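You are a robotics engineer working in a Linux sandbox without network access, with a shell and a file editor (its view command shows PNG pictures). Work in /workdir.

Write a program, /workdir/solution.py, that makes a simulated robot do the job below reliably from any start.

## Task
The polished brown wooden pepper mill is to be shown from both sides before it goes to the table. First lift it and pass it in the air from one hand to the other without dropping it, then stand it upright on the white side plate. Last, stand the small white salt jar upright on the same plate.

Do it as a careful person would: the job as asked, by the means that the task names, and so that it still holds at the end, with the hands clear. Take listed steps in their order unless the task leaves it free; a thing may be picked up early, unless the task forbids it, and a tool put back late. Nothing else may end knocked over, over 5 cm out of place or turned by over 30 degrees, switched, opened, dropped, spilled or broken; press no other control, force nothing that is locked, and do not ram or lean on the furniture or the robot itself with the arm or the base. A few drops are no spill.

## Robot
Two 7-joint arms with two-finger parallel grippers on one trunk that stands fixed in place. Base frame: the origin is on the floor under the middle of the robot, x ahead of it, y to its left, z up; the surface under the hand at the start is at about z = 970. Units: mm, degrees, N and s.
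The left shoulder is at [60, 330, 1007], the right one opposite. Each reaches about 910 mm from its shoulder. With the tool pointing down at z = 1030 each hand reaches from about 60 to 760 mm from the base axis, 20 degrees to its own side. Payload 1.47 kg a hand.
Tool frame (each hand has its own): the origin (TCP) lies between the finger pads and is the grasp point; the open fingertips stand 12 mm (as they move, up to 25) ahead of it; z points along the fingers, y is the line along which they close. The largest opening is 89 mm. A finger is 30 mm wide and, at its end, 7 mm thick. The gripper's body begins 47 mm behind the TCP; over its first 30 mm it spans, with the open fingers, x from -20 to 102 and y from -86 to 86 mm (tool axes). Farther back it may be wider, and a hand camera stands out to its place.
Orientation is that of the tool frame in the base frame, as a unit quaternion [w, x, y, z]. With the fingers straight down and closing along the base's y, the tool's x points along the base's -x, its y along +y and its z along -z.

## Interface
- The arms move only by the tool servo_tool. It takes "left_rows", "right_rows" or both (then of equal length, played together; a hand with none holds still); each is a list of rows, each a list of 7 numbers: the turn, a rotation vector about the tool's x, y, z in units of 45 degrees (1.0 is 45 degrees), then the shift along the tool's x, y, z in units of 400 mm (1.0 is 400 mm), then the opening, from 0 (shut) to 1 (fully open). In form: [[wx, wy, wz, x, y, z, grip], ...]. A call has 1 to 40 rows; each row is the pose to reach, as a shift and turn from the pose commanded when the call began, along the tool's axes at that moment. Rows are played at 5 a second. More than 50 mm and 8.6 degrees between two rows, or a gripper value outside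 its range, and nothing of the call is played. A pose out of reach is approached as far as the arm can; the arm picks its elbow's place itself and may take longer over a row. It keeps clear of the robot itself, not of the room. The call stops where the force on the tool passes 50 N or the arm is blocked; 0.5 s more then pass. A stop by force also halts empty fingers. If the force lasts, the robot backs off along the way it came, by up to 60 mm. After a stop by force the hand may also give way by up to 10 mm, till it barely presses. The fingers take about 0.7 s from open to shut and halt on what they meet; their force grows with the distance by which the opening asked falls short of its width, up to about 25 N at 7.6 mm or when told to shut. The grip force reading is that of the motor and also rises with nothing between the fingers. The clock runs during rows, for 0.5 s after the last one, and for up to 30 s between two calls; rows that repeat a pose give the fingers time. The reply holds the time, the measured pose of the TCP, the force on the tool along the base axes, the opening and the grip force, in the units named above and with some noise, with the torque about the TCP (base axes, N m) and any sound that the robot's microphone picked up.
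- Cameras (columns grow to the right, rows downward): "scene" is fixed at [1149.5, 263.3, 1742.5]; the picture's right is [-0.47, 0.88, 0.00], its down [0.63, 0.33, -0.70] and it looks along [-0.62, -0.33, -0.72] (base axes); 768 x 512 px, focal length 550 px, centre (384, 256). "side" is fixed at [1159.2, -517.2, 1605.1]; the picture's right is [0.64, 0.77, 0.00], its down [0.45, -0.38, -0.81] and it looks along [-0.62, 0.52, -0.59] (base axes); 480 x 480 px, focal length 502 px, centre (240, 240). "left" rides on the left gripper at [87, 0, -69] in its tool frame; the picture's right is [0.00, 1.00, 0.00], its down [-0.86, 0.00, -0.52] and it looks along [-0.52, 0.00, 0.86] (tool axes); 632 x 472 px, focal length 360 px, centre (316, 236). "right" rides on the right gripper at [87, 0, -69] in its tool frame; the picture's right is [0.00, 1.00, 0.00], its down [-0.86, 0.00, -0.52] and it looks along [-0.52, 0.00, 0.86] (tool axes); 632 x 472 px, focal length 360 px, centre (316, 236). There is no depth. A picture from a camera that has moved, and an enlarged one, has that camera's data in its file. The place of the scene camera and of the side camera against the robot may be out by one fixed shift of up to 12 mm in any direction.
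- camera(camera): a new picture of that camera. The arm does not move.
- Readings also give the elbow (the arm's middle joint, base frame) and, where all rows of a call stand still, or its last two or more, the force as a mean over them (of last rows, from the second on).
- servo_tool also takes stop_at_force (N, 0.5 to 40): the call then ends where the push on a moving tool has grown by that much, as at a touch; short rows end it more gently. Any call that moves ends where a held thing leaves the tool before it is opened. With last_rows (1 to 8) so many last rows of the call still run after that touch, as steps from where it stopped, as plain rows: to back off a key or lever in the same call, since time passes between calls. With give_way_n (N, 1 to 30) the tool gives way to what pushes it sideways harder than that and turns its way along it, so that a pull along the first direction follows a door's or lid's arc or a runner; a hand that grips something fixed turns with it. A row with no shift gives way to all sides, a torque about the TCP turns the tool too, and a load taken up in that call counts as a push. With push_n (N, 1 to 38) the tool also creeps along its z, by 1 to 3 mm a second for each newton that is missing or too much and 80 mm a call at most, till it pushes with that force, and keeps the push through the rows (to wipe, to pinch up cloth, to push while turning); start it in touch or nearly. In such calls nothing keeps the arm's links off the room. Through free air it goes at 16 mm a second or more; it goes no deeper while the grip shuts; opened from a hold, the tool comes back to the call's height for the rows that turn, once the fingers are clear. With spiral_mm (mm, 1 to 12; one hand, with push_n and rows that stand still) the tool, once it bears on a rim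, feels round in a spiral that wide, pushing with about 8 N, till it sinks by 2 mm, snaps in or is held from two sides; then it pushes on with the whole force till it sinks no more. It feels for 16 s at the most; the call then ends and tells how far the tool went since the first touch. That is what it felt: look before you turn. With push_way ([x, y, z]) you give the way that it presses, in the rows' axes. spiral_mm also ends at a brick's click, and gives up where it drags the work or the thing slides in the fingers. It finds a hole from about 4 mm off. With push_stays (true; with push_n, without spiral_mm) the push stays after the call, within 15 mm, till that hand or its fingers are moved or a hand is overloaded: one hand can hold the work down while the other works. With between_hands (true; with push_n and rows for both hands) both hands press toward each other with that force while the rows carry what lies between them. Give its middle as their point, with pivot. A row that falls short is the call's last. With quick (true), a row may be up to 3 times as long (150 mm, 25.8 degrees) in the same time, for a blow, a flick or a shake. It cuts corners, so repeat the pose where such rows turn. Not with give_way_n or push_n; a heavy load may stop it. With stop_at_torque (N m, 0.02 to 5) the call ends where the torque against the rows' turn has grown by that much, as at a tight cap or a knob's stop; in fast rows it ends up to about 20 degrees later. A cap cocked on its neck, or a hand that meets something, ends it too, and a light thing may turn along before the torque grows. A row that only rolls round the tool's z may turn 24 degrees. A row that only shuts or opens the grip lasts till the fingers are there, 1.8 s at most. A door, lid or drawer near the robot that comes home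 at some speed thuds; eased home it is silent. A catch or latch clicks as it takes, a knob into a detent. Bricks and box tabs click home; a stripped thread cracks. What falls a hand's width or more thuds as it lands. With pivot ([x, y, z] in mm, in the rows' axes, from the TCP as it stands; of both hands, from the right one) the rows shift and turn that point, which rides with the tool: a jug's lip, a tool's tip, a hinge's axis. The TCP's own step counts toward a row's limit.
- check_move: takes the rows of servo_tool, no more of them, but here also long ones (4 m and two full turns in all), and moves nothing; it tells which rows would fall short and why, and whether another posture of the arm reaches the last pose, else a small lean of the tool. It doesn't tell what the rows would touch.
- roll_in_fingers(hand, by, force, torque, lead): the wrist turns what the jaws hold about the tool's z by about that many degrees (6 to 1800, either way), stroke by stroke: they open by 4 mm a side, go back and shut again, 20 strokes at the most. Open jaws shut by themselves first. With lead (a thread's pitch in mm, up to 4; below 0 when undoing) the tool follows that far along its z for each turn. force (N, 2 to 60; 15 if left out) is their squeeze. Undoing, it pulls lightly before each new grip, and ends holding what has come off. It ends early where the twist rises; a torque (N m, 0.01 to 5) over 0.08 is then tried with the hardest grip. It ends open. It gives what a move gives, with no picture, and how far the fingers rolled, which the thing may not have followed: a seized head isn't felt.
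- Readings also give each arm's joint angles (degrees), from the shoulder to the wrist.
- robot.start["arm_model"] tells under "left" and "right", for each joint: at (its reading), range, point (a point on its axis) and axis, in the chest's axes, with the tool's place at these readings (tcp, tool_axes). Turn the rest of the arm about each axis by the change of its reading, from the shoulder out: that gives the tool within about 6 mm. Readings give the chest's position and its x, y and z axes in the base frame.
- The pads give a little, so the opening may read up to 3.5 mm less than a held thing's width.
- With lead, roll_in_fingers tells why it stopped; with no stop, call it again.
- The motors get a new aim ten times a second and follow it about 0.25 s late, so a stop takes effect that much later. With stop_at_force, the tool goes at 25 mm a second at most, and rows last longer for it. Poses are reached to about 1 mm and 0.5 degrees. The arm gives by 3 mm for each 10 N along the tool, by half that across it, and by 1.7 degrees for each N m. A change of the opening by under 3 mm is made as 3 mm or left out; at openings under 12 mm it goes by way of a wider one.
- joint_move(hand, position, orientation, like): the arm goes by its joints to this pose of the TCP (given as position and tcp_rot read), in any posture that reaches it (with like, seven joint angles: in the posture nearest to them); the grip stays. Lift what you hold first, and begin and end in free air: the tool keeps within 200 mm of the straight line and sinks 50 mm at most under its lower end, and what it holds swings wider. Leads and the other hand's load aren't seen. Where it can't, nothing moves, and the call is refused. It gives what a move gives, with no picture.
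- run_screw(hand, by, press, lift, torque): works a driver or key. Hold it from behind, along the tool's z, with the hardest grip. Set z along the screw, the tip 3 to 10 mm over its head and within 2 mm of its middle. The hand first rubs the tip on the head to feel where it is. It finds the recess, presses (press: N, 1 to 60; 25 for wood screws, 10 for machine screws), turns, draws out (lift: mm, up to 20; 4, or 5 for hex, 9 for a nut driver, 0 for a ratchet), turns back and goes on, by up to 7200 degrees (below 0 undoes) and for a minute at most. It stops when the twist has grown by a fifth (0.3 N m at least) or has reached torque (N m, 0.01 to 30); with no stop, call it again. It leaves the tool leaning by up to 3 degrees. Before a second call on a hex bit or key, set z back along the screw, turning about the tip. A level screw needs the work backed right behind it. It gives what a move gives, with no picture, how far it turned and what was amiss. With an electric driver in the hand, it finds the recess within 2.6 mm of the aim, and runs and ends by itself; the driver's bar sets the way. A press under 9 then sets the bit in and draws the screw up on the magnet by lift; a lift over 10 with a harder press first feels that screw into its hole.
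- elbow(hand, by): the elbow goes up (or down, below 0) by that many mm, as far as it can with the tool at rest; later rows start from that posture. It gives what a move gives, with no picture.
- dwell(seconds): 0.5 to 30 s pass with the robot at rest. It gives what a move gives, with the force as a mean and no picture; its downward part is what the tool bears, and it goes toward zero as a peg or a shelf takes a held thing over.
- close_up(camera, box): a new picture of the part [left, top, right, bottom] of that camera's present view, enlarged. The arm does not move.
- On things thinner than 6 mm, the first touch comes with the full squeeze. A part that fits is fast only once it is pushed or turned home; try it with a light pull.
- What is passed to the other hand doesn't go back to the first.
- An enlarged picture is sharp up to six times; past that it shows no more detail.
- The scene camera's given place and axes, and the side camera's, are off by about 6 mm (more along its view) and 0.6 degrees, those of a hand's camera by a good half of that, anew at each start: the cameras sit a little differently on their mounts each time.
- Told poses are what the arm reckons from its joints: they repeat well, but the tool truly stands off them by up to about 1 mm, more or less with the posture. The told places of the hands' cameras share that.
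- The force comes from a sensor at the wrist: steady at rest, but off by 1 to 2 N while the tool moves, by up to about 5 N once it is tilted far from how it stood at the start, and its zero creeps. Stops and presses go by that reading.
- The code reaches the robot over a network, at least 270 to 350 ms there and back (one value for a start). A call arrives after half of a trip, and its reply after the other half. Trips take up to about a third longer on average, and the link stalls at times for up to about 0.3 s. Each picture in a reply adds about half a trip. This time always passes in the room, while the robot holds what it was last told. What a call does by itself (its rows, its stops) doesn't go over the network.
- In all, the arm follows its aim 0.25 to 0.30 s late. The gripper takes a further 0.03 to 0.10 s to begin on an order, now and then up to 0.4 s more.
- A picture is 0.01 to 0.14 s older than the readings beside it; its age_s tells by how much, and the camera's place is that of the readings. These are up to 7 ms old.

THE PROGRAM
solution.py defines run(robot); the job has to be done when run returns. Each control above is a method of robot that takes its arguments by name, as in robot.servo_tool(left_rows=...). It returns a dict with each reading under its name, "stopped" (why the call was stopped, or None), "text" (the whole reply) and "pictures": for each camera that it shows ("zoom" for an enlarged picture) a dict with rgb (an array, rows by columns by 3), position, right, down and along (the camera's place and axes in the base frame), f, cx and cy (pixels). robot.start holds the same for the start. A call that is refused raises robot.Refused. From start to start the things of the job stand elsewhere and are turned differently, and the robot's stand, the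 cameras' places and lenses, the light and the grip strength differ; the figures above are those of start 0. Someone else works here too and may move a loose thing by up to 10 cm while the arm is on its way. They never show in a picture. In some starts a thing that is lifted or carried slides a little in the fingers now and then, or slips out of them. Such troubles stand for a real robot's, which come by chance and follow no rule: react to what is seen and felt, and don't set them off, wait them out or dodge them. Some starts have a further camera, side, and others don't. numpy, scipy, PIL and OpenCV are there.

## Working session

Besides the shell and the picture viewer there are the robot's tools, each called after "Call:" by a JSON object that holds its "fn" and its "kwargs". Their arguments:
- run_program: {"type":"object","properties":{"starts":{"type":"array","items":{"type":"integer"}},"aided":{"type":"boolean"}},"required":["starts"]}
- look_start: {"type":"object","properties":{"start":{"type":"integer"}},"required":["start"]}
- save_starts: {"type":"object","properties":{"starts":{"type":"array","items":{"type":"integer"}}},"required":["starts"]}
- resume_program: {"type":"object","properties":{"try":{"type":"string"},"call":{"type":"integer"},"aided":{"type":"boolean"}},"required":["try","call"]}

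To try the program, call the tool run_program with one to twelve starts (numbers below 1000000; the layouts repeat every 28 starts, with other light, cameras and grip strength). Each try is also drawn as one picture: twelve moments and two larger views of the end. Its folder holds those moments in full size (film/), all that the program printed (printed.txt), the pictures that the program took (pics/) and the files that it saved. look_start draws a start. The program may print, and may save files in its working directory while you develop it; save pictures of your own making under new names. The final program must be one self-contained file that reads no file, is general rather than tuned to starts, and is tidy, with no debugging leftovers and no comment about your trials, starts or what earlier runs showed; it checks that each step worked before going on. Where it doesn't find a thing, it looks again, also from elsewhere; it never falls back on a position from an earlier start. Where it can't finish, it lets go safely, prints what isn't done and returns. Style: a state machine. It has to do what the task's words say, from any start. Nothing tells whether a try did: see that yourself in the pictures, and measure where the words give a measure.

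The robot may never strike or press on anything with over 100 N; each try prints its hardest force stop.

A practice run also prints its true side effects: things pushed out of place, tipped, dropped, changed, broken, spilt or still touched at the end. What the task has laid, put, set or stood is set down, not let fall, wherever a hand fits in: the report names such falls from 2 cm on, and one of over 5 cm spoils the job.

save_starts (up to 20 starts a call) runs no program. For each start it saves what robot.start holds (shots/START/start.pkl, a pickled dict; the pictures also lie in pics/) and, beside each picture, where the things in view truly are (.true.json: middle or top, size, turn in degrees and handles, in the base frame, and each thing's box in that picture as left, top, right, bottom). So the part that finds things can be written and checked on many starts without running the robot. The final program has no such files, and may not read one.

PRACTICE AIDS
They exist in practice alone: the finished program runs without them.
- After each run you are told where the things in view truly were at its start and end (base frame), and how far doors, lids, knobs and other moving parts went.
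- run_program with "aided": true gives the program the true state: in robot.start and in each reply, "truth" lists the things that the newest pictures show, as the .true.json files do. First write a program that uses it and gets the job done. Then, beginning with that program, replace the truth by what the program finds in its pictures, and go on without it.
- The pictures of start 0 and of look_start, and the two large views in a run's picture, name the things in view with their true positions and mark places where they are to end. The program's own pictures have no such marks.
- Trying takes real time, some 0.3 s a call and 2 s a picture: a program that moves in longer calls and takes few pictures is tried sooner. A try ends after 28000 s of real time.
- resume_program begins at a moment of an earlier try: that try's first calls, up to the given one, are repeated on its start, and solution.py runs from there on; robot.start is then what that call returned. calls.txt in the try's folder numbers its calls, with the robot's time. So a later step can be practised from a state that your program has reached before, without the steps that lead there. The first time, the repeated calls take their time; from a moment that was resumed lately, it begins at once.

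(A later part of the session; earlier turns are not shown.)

```bash
cd /workdir && ls && ls runs | tail -30 && wc -l src/*.py dev/*.py
```

```text
dev
pics
runs
shots
solution.py
src
start0
view
008_start19
008_start20
008_start21
008_start22
008_start23
008_start24
009_start100
009_start1403
009_start201
009_start25
009_start26
009_start27
009_start302
009_start5004
009_start60005
009_start700006
009_start812345
009_start999001
010_start0
010_start1
010_start10
010_start11
010_start2
010_start3
010_start4
010_start5
010_start6
010_start7
010_start8
010_start9
   139 src/a_head.py
    93 src/b_shapes.py
   118 src/c_arm.py
    70 src/d_rig.py
   108 src/e_plan.py
    89 src/f_view.py
    79 src/g_find.py
   121 src/h_scene.py
   465 src/i_job.py
    63 dev/base.py
     6 dev/build.py
    45 dev/colstat.py
    12 dev/crop.py
    16 dev/crops.py
    16 dev/data.py
    25 dev/e1.py
     7 dev/e2.py
    24 dev/e3.py
    22 dev/ev1.py
     7 dev/ev1s.py
    32 dev/ev2.py
    27 dev/ev2s.py
    15 dev/ev3.py
     9 dev/ev3s.py
    16 dev/ev4.py
     6 dev/ev4s.py
    19 dev/ev5.py
     6 dev/ev5s.py
    36 dev/fitprof.py
   149 dev/job0.py
    53 dev/kin.py
    24 dev/lib.py
     8 dev/logs.py
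    16 dev/mont.py
    26 dev/ov1.py
    28 dev/ov2.py
    20 dev/pairs.py
    19 dev/prof.py
    10 dev/slides.py
    56 dev/spy.py
     8 dev/summ.py
    19 dev/t1.py
    15 dev/t2.py
    11 dev/t3.py
     9 dev/v1.py
    13 dev/v2.py
     8 dev/zs.py
  2183 total
```

```bash
cd /workdir && cat src/a_head.py src/c_arm.py src/b_shapes.py src/d_rig.py
```

```text
"""Pass the pepper mill from one hand to the other, then stand it and the salt jar on the side plate.

Lengths are in mm and poses are 4 x 4 matrices in the base frame. The things are solids of
revolution: the pose of one has its origin in the middle of its foot and its z along its axis.
"""

import copy
from contextlib import suppress
from dataclasses import dataclass
from enum import Enum, auto

import cv2
import numpy as np
from scipy.ndimage import grey_dilation
from scipy.spatial.distance import cdist
from scipy.spatial.transform import Rotation

SIDES = ("left", "right")
OTHER = {"left": "right", "right": "left"}
UP = np.array([0.0, 0.0, 1.0])

TABLE_Z = 970.0
FULL_OPENING = 89.0
WORK_MIDDLE = np.array([550.0, 0.0, TABLE_Z])
WORK_REACH = (440, 560, 0)


# ---------------------------------------------------------------------------------------------
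# Geometry
# ---------------------------------------------------------------------------------------------

def unit(vector):
    vector = np.asarray(vector, float)
    return vector / np.maximum(np.linalg.norm(vector, axis=-1, keepdims=True), 1e-9)


def heading(degrees):
    """The level direction that lies so many degrees to the left of straight ahead."""
    angle = np.radians(degrees)
    return np.stack([np.cos(angle), np.sin(angle), np.zeros_like(angle)], axis=-1)


def bearing(vector):
    return np.degrees(np.arctan2(vector[..., 1], vector[..., 0]))


def angle_between(a, b):
    return np.degrees(np.arccos(np.clip(np.sum(unit(a) * unit(b), axis=-1), -1, 1)))


def make_pose(origin, z, x):
    """The pose with this origin and z axis whose x axis lies as near to x as it can."""
    origin, z, x = np.broadcast_arrays(np.asarray(origin, float), unit(z), np.asarray(x, float))
    y = unit(np.cross(z, x))
    pose = np.zeros(origin.shape[:-1] + (4, 4))
    pose[..., :3, :] = np.stack([np.cross(y, z), y, z, origin], axis=-1)
    pose[..., 3, 3] = 1
    return pose


def thing_pose(foot, axis=UP):
    return make_pose(foot, axis, np.where(np.abs(unit(axis)[..., :1]) < 0.9, [1, 0, 0], UP))


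def origin_of(pose):
    return pose[..., :3, 3]


def axis_of(pose):
    return pose[..., :3, 2]


def is_upright(pose):
    return angle_between(axis_of(pose), UP) < 20


def level_distance(a, b):
    return np.linalg.norm((a - b)[..., :2], axis=-1)


def shifted(pose, shift):
    change = np.zeros(np.shape(shift)[:-1] + (4, 4))
    change[..., :3, 3] = shift
    return pose + change


def raised(pose, height):
    return shifted(pose, np.multiply.outer(height, UP))


def backed(pose, distance):
    return shifted(pose, -distance * axis_of(pose))


def turned(pose, pivot, degrees):
    """The pose turned about a point by rotation vectors in the base frame."""
    turns = Rotation.from_rotvec(degrees, degrees=True).as_matrix()
    moved = turns @ shifted(pose, -pivot)[:3]
    return make_pose(moved[..., 3] + pivot, moved[..., 2], moved[..., 0])


def transform(pose, points):
    return points @ np.swapaxes(pose[..., :3, :3], -1, -2) + origin_of(pose)[..., None, :]


def turn_between(a, b):
    """The rotation vector, in the axes of pose a, that turns it into pose b."""
    relative = np.swapaxes(a[..., :3, :3], -1, -2) @ b[..., :3, :3]
    return Rotation.from_matrix(relative.reshape(-1, 3, 3)).as_rotvec().reshape(relative.shape[:-1])


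def blend(a, b, share):
    """The poses that lie this share of the straight way from a to b."""
    share = np.asarray(share)[..., None]
    turn = turn_between(a, b) * share
    pose = np.zeros(turn.shape[:-1] + (4, 4))
    pose[..., :3, :3] = a[..., :3, :3] @ Rotation.from_rotvec(turn.reshape(-1, 3)).as_matrix().reshape(turn.shape + (3,))
    pose[..., :3, 3] = origin_of(a) + (origin_of(b) - origin_of(a)) * share
    pose[..., 3, 3] = 1
    return pose


def tool_pose(point, direction, pitch, up=UP):
    """The tool at a point, camera uppermost, aimed along a direction and pitched down from it."""
    pitch = np.radians(pitch)[..., None]
    return make_pose(point, np.cos(pitch) * direction - np.sin(pitch) * up,
                     np.sin(pitch) * direction + np.cos(pitch) * up)


def weighted_mean(values, weights):
    return np.sum(values * weights, axis=-1) / (np.sum(weights, axis=-1) + 1e-6)


def combinations(*choices):
    """Every combination of the choices, as one array for each of them."""
    picks = np.meshgrid(*[np.arange(len(choice)) for choice in choices], indexing="ij")
    return [np.asarray(choice, float)[pick.ravel()] for choice, pick in zip(choices, picks)]


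# ---------------------------------------------------------------------------------------------
# The arms
# ---------------------------------------------------------------------------------------------

def beads(*strings):
    """Spheres along strings given as (one end, other end, its radius, the other's, count)."""
    centres = [np.linspace(a, b, count, axis=-2) for a, b, _, _, count in strings]
    radii = [np.linspace(ra, rb, count) for _, _, ra, rb, count in strings]
    return np.concatenate(centres, axis=-2), np.concatenate(radii)


def hand_spheres(opening):
    """The gripper with its camera as spheres in the tool frame."""
    pad = opening / 2 + 6
    knuckle = opening / 2 + 26
    ahead = np.sqrt(55 ** 2 - (knuckle - 35) ** 2) - 42
    strings = [((0, 0, -255), (0, 0, -140), 43, 39, 5),
               ((42, 0, -119), (76, 0, -97), 9, 9, 3),
               ((94, 0, -81), (94, 0, -81), 20, 20, 1),
               ((-41, 0, -117), (-41, 0, -99), 21, 21, 2)]
    for s in (-1, 1):
        strings += [((0, s * 42, -165), (0, s * 18, -125), 14, 34, 2),
                    ((0, s * 24, -100), (0, s * 32, -66), 30, 23, 3),
                    ((0, s * 10, -67), (0, s * 10, -67), 23, 23, 1),
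                    ((0, s * 52, -88), (0, s * (knuckle + 5), ahead - 68), 11, 13, 3),
                    ((0, s * (knuckle - 2), ahead - 52), (0, s * (pad + 1), ahead - 36), 12, 13, 3)]
        strings += [((x, s * pad, ahead - 22), (x, s * pad, ahead + 6), 7, 7, 4) for x in (-9, 0, 9)]
    return beads(*strings)


class Arm:
    """Kinematics and bulk of one arm. Joint angles are in radians, with any leading axes."""

    REACH_SCALE = 300.0

    def __init__(self, start, side):
        model = start["arm_model"][side]
        chest = np.array(start["chest position"], float)
        self.mirror = 1 if side == "right" else -1
        self.reference = np.radians(model["at"])
        self.low, self.high = np.radians(model["range"]).T
        self.points = chest + model["point"]
        self.axes = unit(model["axis"])
        self.cross = np.array([np.cross(np.eye(3), axis) for axis in self.axes])
        self.tool = make_pose(chest + model["tcp"], model["tool_axes"][2], model["tool_axes"][0])
        self.shoulder = self.points[1]

    def forward(self, joints):
        """The tool's pose, and a point on each joint's axis with that axis."""
        turns = (joints - self.reference)[..., None, None]
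        steps = np.eye(3) + np.sin(turns) * self.cross + (1 - np.cos(turns)) * (self.cross @ self.cross)
        link = np.broadcast_to(np.eye(4), joints.shape[:-1] + (4, 4)).copy()
        points, axes = [], []
        for k in range(7):
            points.append(link[..., :3, :3] @ self.points[k] + origin_of(link))
            axes.append(link[..., :3, :3] @ self.axes[k])
            link[..., :3, :3] = link[..., :3, :3] @ steps[..., k, :, :]
            link[..., :3, 3] = points[-1] - link[..., :3, :3] @ self.points[k]
        return link @ self.tool, np.stack(points, axis=-2), np.stack(axes, axis=-2)

    def step(self, joints, goal, wish=0.0):
        """The least change of the joints, beside the one wished for, that leads toward a pose."""
        tool, points, axes = self.forward(joints)
        lever = (origin_of(tool)[..., None, :] - points) / self.REACH_SCALE
        effect = np.concatenate([np.cross(axes, lever), axes], axis=-1)
        twist = np.cross(tool[..., :3, :3], goal[..., :3, :3], axis=-2).sum(axis=-1) / 2
        error = np.concatenate([(origin_of(goal) - origin_of(tool)) / self.REACH_SCALE, twist], axis=-1)
        error -= (np.broadcast_to(wish, joints.shape)[..., None, :] @ effect)[..., 0, :]
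        damped = np.swapaxes(effect, -1, -2) @ effect + 1e-3 * np.eye(6)
        change = wish + (effect @ np.linalg.solve(damped, error[..., None]))[..., 0]
        change /= np.maximum(1, np.abs(change).max(axis=-1, keepdims=True) / 0.4)
        return np.clip(joints + change, self.low, self.high)

    def follow(self, joints, paths):
        """The joint angles that the arm takes along paths of its tool."""
        joints = np.broadcast_to(joints, paths.shape[:-3] + (7,))
        course = []
        for k in range(paths.shape[-3]):
            for _ in range(3):
                joints = self.step(joints, paths[..., k, :, :])
            course.append(joints)
        return np.stack(course, axis=-2)

    def posture(self, goals):
        """Joint angles for these poses with the elbow up and the arm as untwisted as may be."""
        joints = np.tile(np.radians([0.0, -10, 0, 100, 0, 40, 0]), (len(goals), 1))
        joints[:, 0] = self.mirror * np.radians(bearing(origin_of(backed(goals, 200)) - self.shoulder))
        tool, _, axes = self.forward(joints)
        turn = Rotation.from_matrix(goals[:, :3, :3] @ np.swapaxes(tool[:, :3, :3], 1, 2)).as_quat()
        turn *= np.where(turn[:, 3:] < 0, -1, 1)
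        joints[:, 6] = 2 * np.arctan2(np.sum(turn[:, :3] * axes[:, 6], axis=1), turn[:, 3])
        for k in range(30):
            joints = self.step(joints, goals, -joints * [0, 0, 0.3, 0, 0.1, 0, 0] * (k < 24))
        return joints

    def miss(self, joints, goals):
        """By how much the tool misses these poses, in mm."""
        off = self.forward(joints)[0] - goals
        return np.linalg.norm(origin_of(off), axis=-1) + 200 * np.linalg.norm(off[..., :3, :3], axis=(-1, -2))

    def spheres(self, joints, opening):
        """Centres and radii of spheres that fill the arm from the shoulder out, and the gripper."""
        tool, points, axes = self.forward(joints)
        shoulder, upper, elbow, wrist, flange = (points[..., k, :] for k in (1, 2, 3, 5, 6))
        at_shoulder, at_elbow, forearm, at_wrist = (self.mirror * axes[..., k, :] for k in (1, 3, 4, 5))
        knee = shoulder + 0.35 * (upper - shoulder)
        links, radii = beads(
            (shoulder + 70 * at_shoulder, knee + 55 * at_shoulder, 50, 48, 2),
            (knee, upper, 48, 48, 5),
            (elbow + 10 * at_elbow, elbow - 65 * at_elbow, 48, 48, 3),
            (wrist - 262 * forearm - 20 * at_elbow, wrist - 142 * forearm, 46, 45, 4),
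            (wrist - 122 * forearm - 25 * at_wrist, wrist - 52 * at_wrist, 40, 42, 4),
            (wrist + 12 * at_wrist, flange - 105 * axis_of(tool), 45, 44, 3),
            (wrist - 15 * at_wrist, flange - 45 * axis_of(tool), 43, 40, 3))
        hand, hand_radii = hand_spheres(opening)
        return np.concatenate([links, transform(tool, hand)], axis=-2), np.concatenate([radii, hand_radii])


# ---------------------------------------------------------------------------------------------
# The things
# ---------------------------------------------------------------------------------------------

# A colour is a range each of brightness, redness and yellowness. All three are logarithms taken
# against the table's wood in the same camera, which cancels that camera's gain and colour cast.
BROWN = ((-1.7, -0.45), (0.08, 0.35), (-0.3, 0.4))
CHINA = ((0.2, 1.2), (-0.35, -0.12), (-0.6, -0.22))
PALE = ((-0.5, 1.0), (-0.3, -0.07), (-0.55, -0.18))
YELLOW = ((-1.0, 0.6), (-0.1, 0.3), (0.55, 2.5))
RED = ((-1.5, 0.2), (0.45, 1.5), (-0.3, 0.6))
COLOUR_SLACK = np.float32([0.35, 0.1, 0.12])


class Shape:
    """A solid of revolution: its radius at several heights, its colours and the seams round it."""

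    OUTLINE_STEP = 14.0

    def __init__(self, name, height, profile, colours, seams=()):
        self.name = name
        self.height = height
        self.heights, self.radii = np.array(profile, float).T
        self.radius = self.radii.max()
        self.colours = np.float32(colours)
        self.seams = [heading(np.linspace(-60, 60, 7)) * radius + UP * level for level, radius in seams]
        levels = np.linspace(self.heights[0], self.heights[-1], 8)
        self.probes = 0.3 * self.width_at(levels)[:, None] * heading(135 * np.arange(8)) + np.outer(levels, UP)
        self.slopes = np.concatenate([[1e3], np.diff(self.radii) / np.diff(self.heights), [-1e3]])
        # An outline runs round part of a ring, up to the next ring, round part of that, and so on.
        lengths = np.insert(2.5 * self.radii, np.arange(1, len(profile)), np.diff(self.heights))
        pieces = np.ceil(lengths / self.OUTLINE_STEP).astype(int)
        places = np.concatenate([[0], np.cumsum(np.repeat(1 / pieces, pieces))])
        self.subdivision = np.maximum(0, 1 - np.abs(places - np.arange(2 * len(profile))[:, None]))

    def width_at(self, height):
        return 2 * np.interp(height, self.heights, self.radii)

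    def middle(self, pose):
        return origin_of(pose) + axis_of(pose) * self.height / 2

    def gap(self, pose, centres, radii):
        """The distance from spheres to the cylinder that encloses the thing."""
        offset = centres - self.middle(pose)
        along = offset @ axis_of(pose)
        across = np.sqrt(np.maximum(np.sum(offset ** 2, axis=-1) - along ** 2, 0))
        return np.hypot(np.maximum(across - self.radius, 0), np.maximum(np.abs(along) - self.height / 2, 0)) - radii

    def spheres(self, pose):
        inset = 0.6 * self.radius
        centres, radii = beads(((0, 0, inset), (0, 0, self.height - inset), self.radius, self.radius, 6))
        return transform(pose, centres), radii

    def lines(self, poses, eye):
        """For each pose, points along the outline that an eye sees and along each seam."""
        poses = make_pose(origin_of(poses), axis_of(poses), eye - origin_of(poses))
        away, _, above = np.einsum("nij,ni->jn", poses[:, :3, :3], eye - origin_of(poses))[..., None]
        ring = np.minimum(np.arange(len(self.slopes)), len(self.radii) - 1)
        grazing = (self.radii[ring] + self.slopes * (above - self.heights[ring])) / np.maximum(away, 1e-3)
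        angles = np.repeat(np.arccos(np.clip(grazing, -1, 1)), 2, axis=1)[:, 1:-1] @ self.subdivision
        radii, heights = np.repeat([self.radii, self.heights], 2, axis=1) @ self.subdivision
        half = np.stack(np.broadcast_arrays(radii * np.cos(angles), radii * np.sin(angles), heights), axis=-1)
        outline = np.concatenate([half, half[:, -2::-1] * [1, -1, 1]], axis=1)
        return [transform(poses, line) for line in [outline] + self.seams]

    def likeness(self, colours):
        """From 0 to 1, how well colours match one of the thing's own."""
        colours = colours[..., None, :]
        excess = (colours - np.clip(colours, self.colours[..., 0], self.colours[..., 1])) / COLOUR_SLACK
        return np.exp(-np.sum(excess ** 2, axis=-1).min(axis=-1))


class Dish(Shape):
    """A shape that is hollow on top, with a flat floor."""

    FLOOR_HEIGHT, FLOOR_RADIUS = 6.0, 65.0

    def top_at(self, away):
        return np.interp(away, [self.FLOOR_RADIUS, self.radius], [self.FLOOR_HEIGHT, self.height])

    def gap(self, pose, centres, radii):
        away = level_distance(centres, origin_of(pose))
        above = centres[..., 2] - origin_of(pose)[2] - self.top_at(away + radii / 2)
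        return np.hypot(np.maximum(away - self.radius, 0), np.maximum(above, 0)) - radii


MILL = Shape("pepper mill", 180, [(0, 27.5), (120, 22.3), (154, 23.7), (164, 18)], [BROWN])
SALT = Shape("salt jar", 89, [(1, 24), (58, 24), (89, 20.5)], [PALE], [(72, 20.5), (89, 20.5)])
SPICE = Shape("spice jar", 103, [(1, 21.5), (74, 21), (103, 19.5)], [YELLOW, RED], [(84, 19.5), (103, 19.5)])
PLATE = Dish("side plate", 20, [(17, 100), (19.5, 100)], [CHINA])
SHAPES = (PLATE, MILL, SPICE, SALT)


# ---------------------------------------------------------------------------------------------
# The controls
# ---------------------------------------------------------------------------------------------

class Rig:
    """The robot's controls in terms of poses, with the latest readings."""

    def __init__(self, robot):
        self.robot = robot
        self.readings = dict(robot.start)
        self.arms = {side: Arm(robot.start, side) for side in SIDES}
        self.grip = {side: 1.0 for side in SIDES}
        self.cameras = sorted(robot.start["pictures"], key=lambda name: name in SIDES)

    def tool(self, side):
        w, x, y, z = self.readings[f"{side}_tcp_rot"]
        axes = Rotation.from_quat([x, y, z, w]).as_matrix()
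        return make_pose(self.readings[f"{side}_position"], axes[:, 2], axes[:, 0])

    def joints(self, side):
        return np.radians(self.readings[f"{side}_joint angles"])

    def opening(self, side):
        return float(np.clip(self.readings[f"{side}_grip_width"], 0, FULL_OPENING))

    def spheres(self, side):
        return self.arms[side].spheres(self.joints(side), self.opening(side))

    def pictures(self):
        pictures = {}
        for camera in self.cameras:
            self.readings.update(self.robot.camera(camera=camera))
            pictures[camera] = self.readings["pictures"][camera]
        return pictures

    def play(self, side, rows, **options):
        """Plays rows and tells why they were stopped, if they were."""
        reply = self.robot.servo_tool(**{f"{side}_rows": rows}, **options)
        self.readings.update(reply)
        return reply["stopped"]

    def set_grip(self, side, grip):
        self.grip[side] = float(grip)
        return self.play(side, [[0, 0, 0, 0, 0, 0, self.grip[side]]] * 3)

    def wait(self, seconds):
        self.readings.update(self.robot.dwell(seconds=seconds))

    def move(self, side, path, stride, **options):
        """Moves through poses, by at most stride mm a row, easing in and out."""
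        path = np.concatenate([self.tool(side)[None], np.reshape(path, (-1, 4, 4))])
        shifts = np.linalg.norm(np.diff(origin_of(path), axis=0), axis=1)
        turns = np.degrees(np.linalg.norm(turn_between(path[:-1], path[1:]), axis=1))
        marks = np.concatenate([[0], np.cumsum(np.maximum(shifts / stride, turns / 7.5) + 1e-6)])
        count = int(np.ceil(marks[-1])) + 2
        paces = np.minimum(np.minimum(np.arange(count), np.arange(count)[::-1]) + 1, 3)
        places = np.interp(np.cumsum(paces) / paces.sum() * marks[-1], marks, np.arange(len(path)))
        legs = np.minimum(places.astype(int), len(path) - 2)
        poses = blend(path[legs], path[legs + 1], places - legs)
        for part in np.array_split(poses, -(-count // 40)):
            tool = self.tool(side)
            rows = np.column_stack([np.degrees(turn_between(tool, part)) / 45,
                                    (origin_of(part) - origin_of(tool)) @ tool[:3, :3] / 400,
                                    np.full(len(part), self.grip[side])])
            stopped = self.play(side, rows.tolist(), **options)
            if stopped:
                return stopped
        return None
```

```bash
cd /workdir && cat src/e_plan.py src/f_view.py src/g_find.py
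```

```text
# ---------------------------------------------------------------------------------------------
# Planning
# ---------------------------------------------------------------------------------------------

@dataclass
class Plan:
    index: int
    cost: float
    transit: np.ndarray
    way: np.ndarray


class Planner:
    """Picks the best of several ways by playing them through on the arm's model.

    A way is a series of tool poses. The first is reached by a free transit and the others by
    straight legs, on which the hand may touch the thing that it is after.
    """

    TRANSIT_STEPS = 14
    LEG_STEPS = 3
    ARCH = 110.0
    LEAST_ROOM = 6.0
    UPPER_ARM_SPHERES = 7

    def __init__(self, rig):
        self.rig = rig

    def best(self, side, ways, things, bias=0.0, target=None, load=None):
        """The cheapest way from where the arm is that also keeps off the other arm, or None."""
        costs, transits, centres, radii = self.simulate(side, ways, things, self.rig.joints(side), target, load)
        costs = costs + np.tile(np.broadcast_to(bias, len(ways)), len(costs) // len(ways))
        other, other_radii = self.rig.spheres(OTHER[side])
        best = None
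        for k in np.argsort(costs):
            if costs[k] >= (best.cost if best else np.inf):
                break
            gaps = cdist(centres[k].reshape(-1, 3), other) - other_radii
            room = (gaps.min(axis=1).reshape(-1, len(radii)) - radii).min(axis=1)
            cost = costs[k] + self.tightness(room[None], 20)[0]
            if cost < (best.cost if best else np.inf):
                best = Plan(k % len(ways), cost, transits[k], ways[k % len(ways)])
        return best

    def foresee(self, side, ways, things, target=None):
        """The cost of each way for an arm that comes to it in an easy posture."""
        return self.simulate(side, ways, things, None, target, None)[0]

    def simulate(self, side, ways, things, start, target, load):
        arm = self.rig.arms[side]
        easy = arm.posture(ways[:, 0])
        if start is None:
            start, transits = easy, ways[:, :1]
        else:
            transits = self.transits(arm, start, easy, ways[:, 0])
            ways = np.tile(ways, (len(transits) // len(ways), 1, 1, 1))
        shares = np.linspace(0, 1, self.LEG_STEPS + 1)[1:]
        legs = [blend(ways[:, k, None], ways[:, k + 1, None], shares) for k in range(ways.shape[1] - 1)]
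        paths = np.concatenate([transits] + legs, axis=1)
        joints = arm.follow(start, paths)
        centres, radii = arm.spheres(joints, FULL_OPENING)

        free = transits.shape[1]
        room = (centres[..., 2] - radii - TABLE_Z)[..., self.UPPER_ARM_SPHERES:].min(axis=-1)
        for shape, pose in things.items():
            part = slice(free if shape is target else None)
            room[:, part] = np.minimum(room[:, part], shape.gap(pose, centres[:, part], radii).min(axis=-1))
        costs = self.tightness(room, 12) + self.tightness(room[:, :free], 25) + self.strain(arm, joints, paths)
        if load is not None:
            costs += self.risk_to_load(load, transits, things)
        return costs, transits, centres, radii

    def transits(self, arm, start, easy, goals):
        """For each goal a swing by the joints and a straight line, each also arched upward."""
        shares = np.linspace(0, 1, self.TRANSIT_STEPS + 1)[1:]
        swings = arm.forward(start + (easy - start)[:, None] * shares[:, None])[0]
        swings[:, -1] = goals
        lines = blend(arm.forward(start)[0], goals[:, None], shares)
        direct = np.concatenate([swings, lines])
        return np.concatenate([direct, raised(direct, self.ARCH * np.sin(np.pi * shares))])

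    def tightness(self, room, scale):
        """The cost of the least room along each path. The first steps may start out tight."""
        least = (room + np.pad([self.LEAST_ROOM], (0, room.shape[1] - 1))).min(axis=1)
        return np.where(least < self.LEAST_ROOM, np.inf, 6 * np.exp(-np.maximum(least, 0) / scale))

    @staticmethod
    def strain(arm, joints, paths):
        """The cost of nearing the joints' ends, of a twisted or stretched arm and of going far."""
        degrees = np.degrees(joints)
        spare = np.degrees(np.minimum(joints - arm.low, arm.high - joints)).min(axis=(1, 2))
        bend = degrees[:, :, 3].min(axis=1)
        twist = np.abs(degrees[:, -1, [2, 4]]) @ [1 / 80, 1 / 150]
        steps = np.abs(np.diff(degrees, axis=1)).max(axis=2, initial=0)
        travel = np.linalg.norm(np.diff(origin_of(paths), axis=1), axis=2).sum(axis=1)
        costs = 3 * np.exp(-spare / 10) + 2 * np.exp((30 - bend) / 12) + twist ** 2 + steps.sum(axis=1) / 300 + travel / 1500
        fails = (arm.miss(joints, paths).max(axis=1) > 3) | (spare < 1) | (steps.max(axis=1, initial=0) > 45)
        return np.where(fails, np.inf, costs)

    def risk_to_load(self, load, transits, things):
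        poses = transits @ load.in_hand
        centres, radii = load.shape.spheres(poses)
        room = (centres[..., 2] - radii - TABLE_Z).min(axis=-1)
        for other, pose in things.items():
            room = np.minimum(room, other.gap(pose, centres, radii).min(axis=-1))
        return self.tightness(room, 15) + angle_between(axis_of(poses), UP).max(axis=1) / 30


# ---------------------------------------------------------------------------------------------
# Seeing
# ---------------------------------------------------------------------------------------------

class View:
    """One picture, which tells how well it bears out a thing in any pose."""

    CONTRAST_UNIT = np.float32([0.35, 0.14, 0.2])
    CHANCE_MATCH = 0.3

    def __init__(self, picture, on_hand, wood=None):
        self.eye = np.array(picture["position"], float)
        self.axes = np.array([picture["right"], picture["down"], picture["along"]], float)
        self.focal = picture["f"]
        self.centre = np.array([picture["cx"], picture["cy"]]) - 0.5
        self.on_hand = on_hand
        logs = np.log(cv2.GaussianBlur(np.float32(picture["rgb"]), (0, 0), 0.7) + 6)
        self.colours = logs @ np.float32([[1 / 3, 1, 0], [1 / 3, -1, 1], [1 / 3, 0, -1]])
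        self.clear_to = np.full(logs.shape[:2], np.inf, np.float32)
        self.wood = self.table_colour() if wood is None else wood
        self.colours -= self.wood

    def project(self, points):
        seen = (points - self.eye) @ self.axes.T
        depths = np.maximum(seen[..., 2], 1.0)
        return np.float32(self.centre + self.focal * seen[..., :2] / depths[..., None]), np.float32(depths)

    def sample(self, pixels):
        return cv2.remap(self.colours, pixels, None, cv2.INTER_LINEAR, borderMode=cv2.BORDER_REPLICATE)

    def shows(self, pixels, depths):
        return cv2.remap(self.clear_to, pixels, None, cv2.INTER_NEAREST) > depths

    def error(self, point):
        """By how much the camera's mounting is apt to misplace this point."""
        return (0.55 if self.on_hand else 1.0) * np.hypot(6, 0.0105 * np.linalg.norm(point - self.eye))

    def table_colour(self):
        x, y = combinations(np.arange(400, 851, 10), np.arange(-250, 251, 10))
        pixels, depths = self.project(np.column_stack([x, y, np.full_like(x, TABLE_Z)])[None])
        return np.median(self.sample(pixels)[self.shows(pixels, depths)], axis=0)

    def blocked_by(self, bodies):
        """This view without what lies in or behind some bodies, each given as spheres."""
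        centres, radii = (np.concatenate(part) for part in zip(*bodies))
        pixels, depths = self.project(centres)
        sizes = self.focal * radii * np.linalg.norm(centres - self.eye, axis=1) / depths ** 2 + 2
        view = copy.copy(self)
        view.clear_to = self.clear_to.copy()
        for k in np.argsort(radii - depths):
            if depths[k] > 1.5 * radii[k] and np.abs(pixels[k]).max() < 5000:
                cv2.circle(view.clear_to, pixels[k].astype(int).tolist(), int(sizes[k]), float(depths[k] - radii[k]), -1)
        return view

    def edges(self, lines, slack):
        """The pixels of lines, how clearly an edge runs there, and their lengths, all and in sight."""
        pixels, depths = self.project(lines)
        tangents = np.gradient(pixels, axis=1)
        lengths = np.linalg.norm(tangents, axis=-1) + 1e-6
        along = tangents * (np.maximum(slack * self.focal / depths, 1.3) / lengths)[..., None]
        across = along[..., ::-1] * np.float32([-1, 1])
        step, ripple = (np.sum(((self.sample(pixels + way) - self.sample(pixels - way)) / self.CONTRAST_UNIT) ** 2, axis=-1)
                        for way in (across, along))
        in_sight = self.shows(pixels + across, depths) & self.shows(pixels - across, depths)
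        return pixels, (step - ripple) / (step + ripple + 0.2), lengths, lengths * in_sight

    def match(self, shape, poses, slack):
        """For each pose, how well the picture fits the thing there and what share of it is in sight."""
        outline, *seams = (self.edges(line, slack) for line in shape.lines(poses, self.eye))
        pixels, edges, lengths, weights = outline
        middle = np.sum(pixels * lengths[..., None], axis=1) / lengths.sum(axis=1)[:, None]
        fill = weighted_mean(shape.likeness(self.sample(0.7 * pixels + 0.3 * middle[:, None])), weights)
        share = weights.sum(axis=1) / lengths.sum(axis=1)
        for _, seam_edges, _, seam_weights in seams:
            edges, weights = np.hstack([edges, seam_edges]), np.hstack([weights, 2 * seam_weights])
        return weighted_mean(edges, weights) * fill ** 0.4, share

    def evidence(self, shape, poses, slack):
        """For each pose: above 0 where the picture speaks for it, below where against, else 0."""
        pixels, depths = self.project(transform(poses, shape.probes))
        in_sight = self.shows(pixels, depths)
        fits, shares = np.zeros(len(poses)), in_sight.mean(axis=1)
        promising = np.flatnonzero(weighted_mean(shape.likeness(self.sample(pixels)), in_sight) > 0.15)
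        for first in range(0, len(promising), 1000):
            some = promising[first:first + 1000]
            fits[some], shares[some] = self.match(shape, poses[some], slack)
        return (fits - self.CHANCE_MATCH) * np.interp(shares, [0.25, 0.55], [0, 1])


@dataclass
class Sighting:
    pose: np.ndarray
    evidence: float
    error: float


class Finder:
    """Locates one thing in several views at once, allowing each camera its mounting error."""

    DOUBT = 0.03  # The evidence that makes a pose less likely by a factor of e.
    FINE, COARSE = 4.0, 8.0

    def __init__(self, shape, views):
        self.shape = shape
        self.views = views

    def scan(self, variants, axes, reach, step):
        """Shifts variants of a pose over a grid; gives the poses and each view's evidence for them."""
        ticks = [step * np.arange(-(limit // step), limit // step + 1) for limit in reach]
        shifts = np.stack(np.meshgrid(*ticks, indexing="ij"), axis=-1) @ axes
        poses = shifted(variants[:, None, None, None], shifts)
        fields = []
        for view in self.views:
            field = np.reshape([view.evidence(self.shape, some.reshape(-1, 4, 4), 0.75 * step) for some in poses],
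                               poses.shape[:4])
            steps = view.error(origin_of(variants[0])) / step
            penalty = -self.DOUBT / 2 * (np.arange(-int(3 * steps), int(3 * steps) + 1) / steps) ** 2
            for layout in ((1, -1, 1, 1), (1, 1, -1, 1), (1, 1, 1, -1)):
                field = grey_dilation(field, structure=penalty.reshape(layout), mode="nearest")
            fields.append(field)
        return poses, np.array(fields)

    def conclude(self, poses, fields, unlikeliness=0.0):
        total = fields.sum(axis=0) - self.DOUBT * unlikeliness
        weights = np.exp((total - total.max()) / self.DOUBT).ravel()
        mean = weights @ poses.reshape(-1, 16) / weights.sum()
        pose = thing_pose(mean[[3, 7, 11]], mean[[2, 6, 10]])
        support = fields.reshape(len(fields), -1)[:, total.argmax()]
        errors = np.array([view.error(origin_of(pose)) for view in self.views])
        return Sighting(pose, support.sum(), (np.sum(errors[support > 0.05] ** -2) + 1e-4) ** -0.5)

    def standing_near(self, foot):
        return self.conclude(*self.scan(thing_pose(foot)[None], np.eye(3), (40, 40, 0), self.FINE))

    def lying_near(self, pose):
        swings, tips = combinations([-10, -5, 0, 5, 10], [-8, 0, 8])
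        middle = self.shape.middle(pose)
        level = heading(bearing(axis_of(pose)))
        variants = turned(thing_pose(middle - level * self.shape.height / 2, level), middle,
                          np.outer(swings, UP) + np.outer(tips, np.cross(UP, level)))
        poses, fields = self.scan(variants, np.eye(3), (28, 28, 12), self.FINE)
        afloat = self.shape.middle(poses)[..., 2] - self.shape.radius - TABLE_Z
        return self.conclude(poses, fields, np.abs(afloat) / np.where(afloat > -3, 8, 1))

    def in_hand(self, tool, expected):
        """A held thing can slide and swing only in the plane between the pads."""
        swings = np.arange(-30, 31, 5)
        variants = turned(expected, origin_of(tool), np.outer(swings, tool[:3, 1]))
        poses, fields = self.scan(variants, tool[:3, :3].T, (28, 16, 28), self.FINE)
        slides = (origin_of(poses) - origin_of(variants)[:, None, None, None]) @ tool[:3, :3]
        unlikeliness = np.sum((slides / [8, 1, 8]) ** 2, axis=-1) + (swings[:, None, None, None] / 8) ** 2
        return self.conclude(poses, fields, 3 * np.sqrt(0.2 + unlikeliness))

    def likely_places(self, lying, count=3):
        """The poses on the table, well apart, that the views speak for most."""
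        if lying:
            axes = heading(np.arange(0, 360, 12))
            variants = thing_pose(WORK_MIDDLE + UP * self.shape.radius - axes * self.shape.height / 2, axes)
        else:
            variants = thing_pose(WORK_MIDDLE)[None]
        poses, fields = self.scan(variants, np.eye(3), WORK_REACH, self.COARSE)
        poses, total = poses.reshape(-1, 4, 4), fields.sum(axis=0).ravel()
        for _ in range(count):
            best = poses[total.argmax()]
            yield best
            total[level_distance(origin_of(poses), origin_of(best)) < 45] = -np.inf
```

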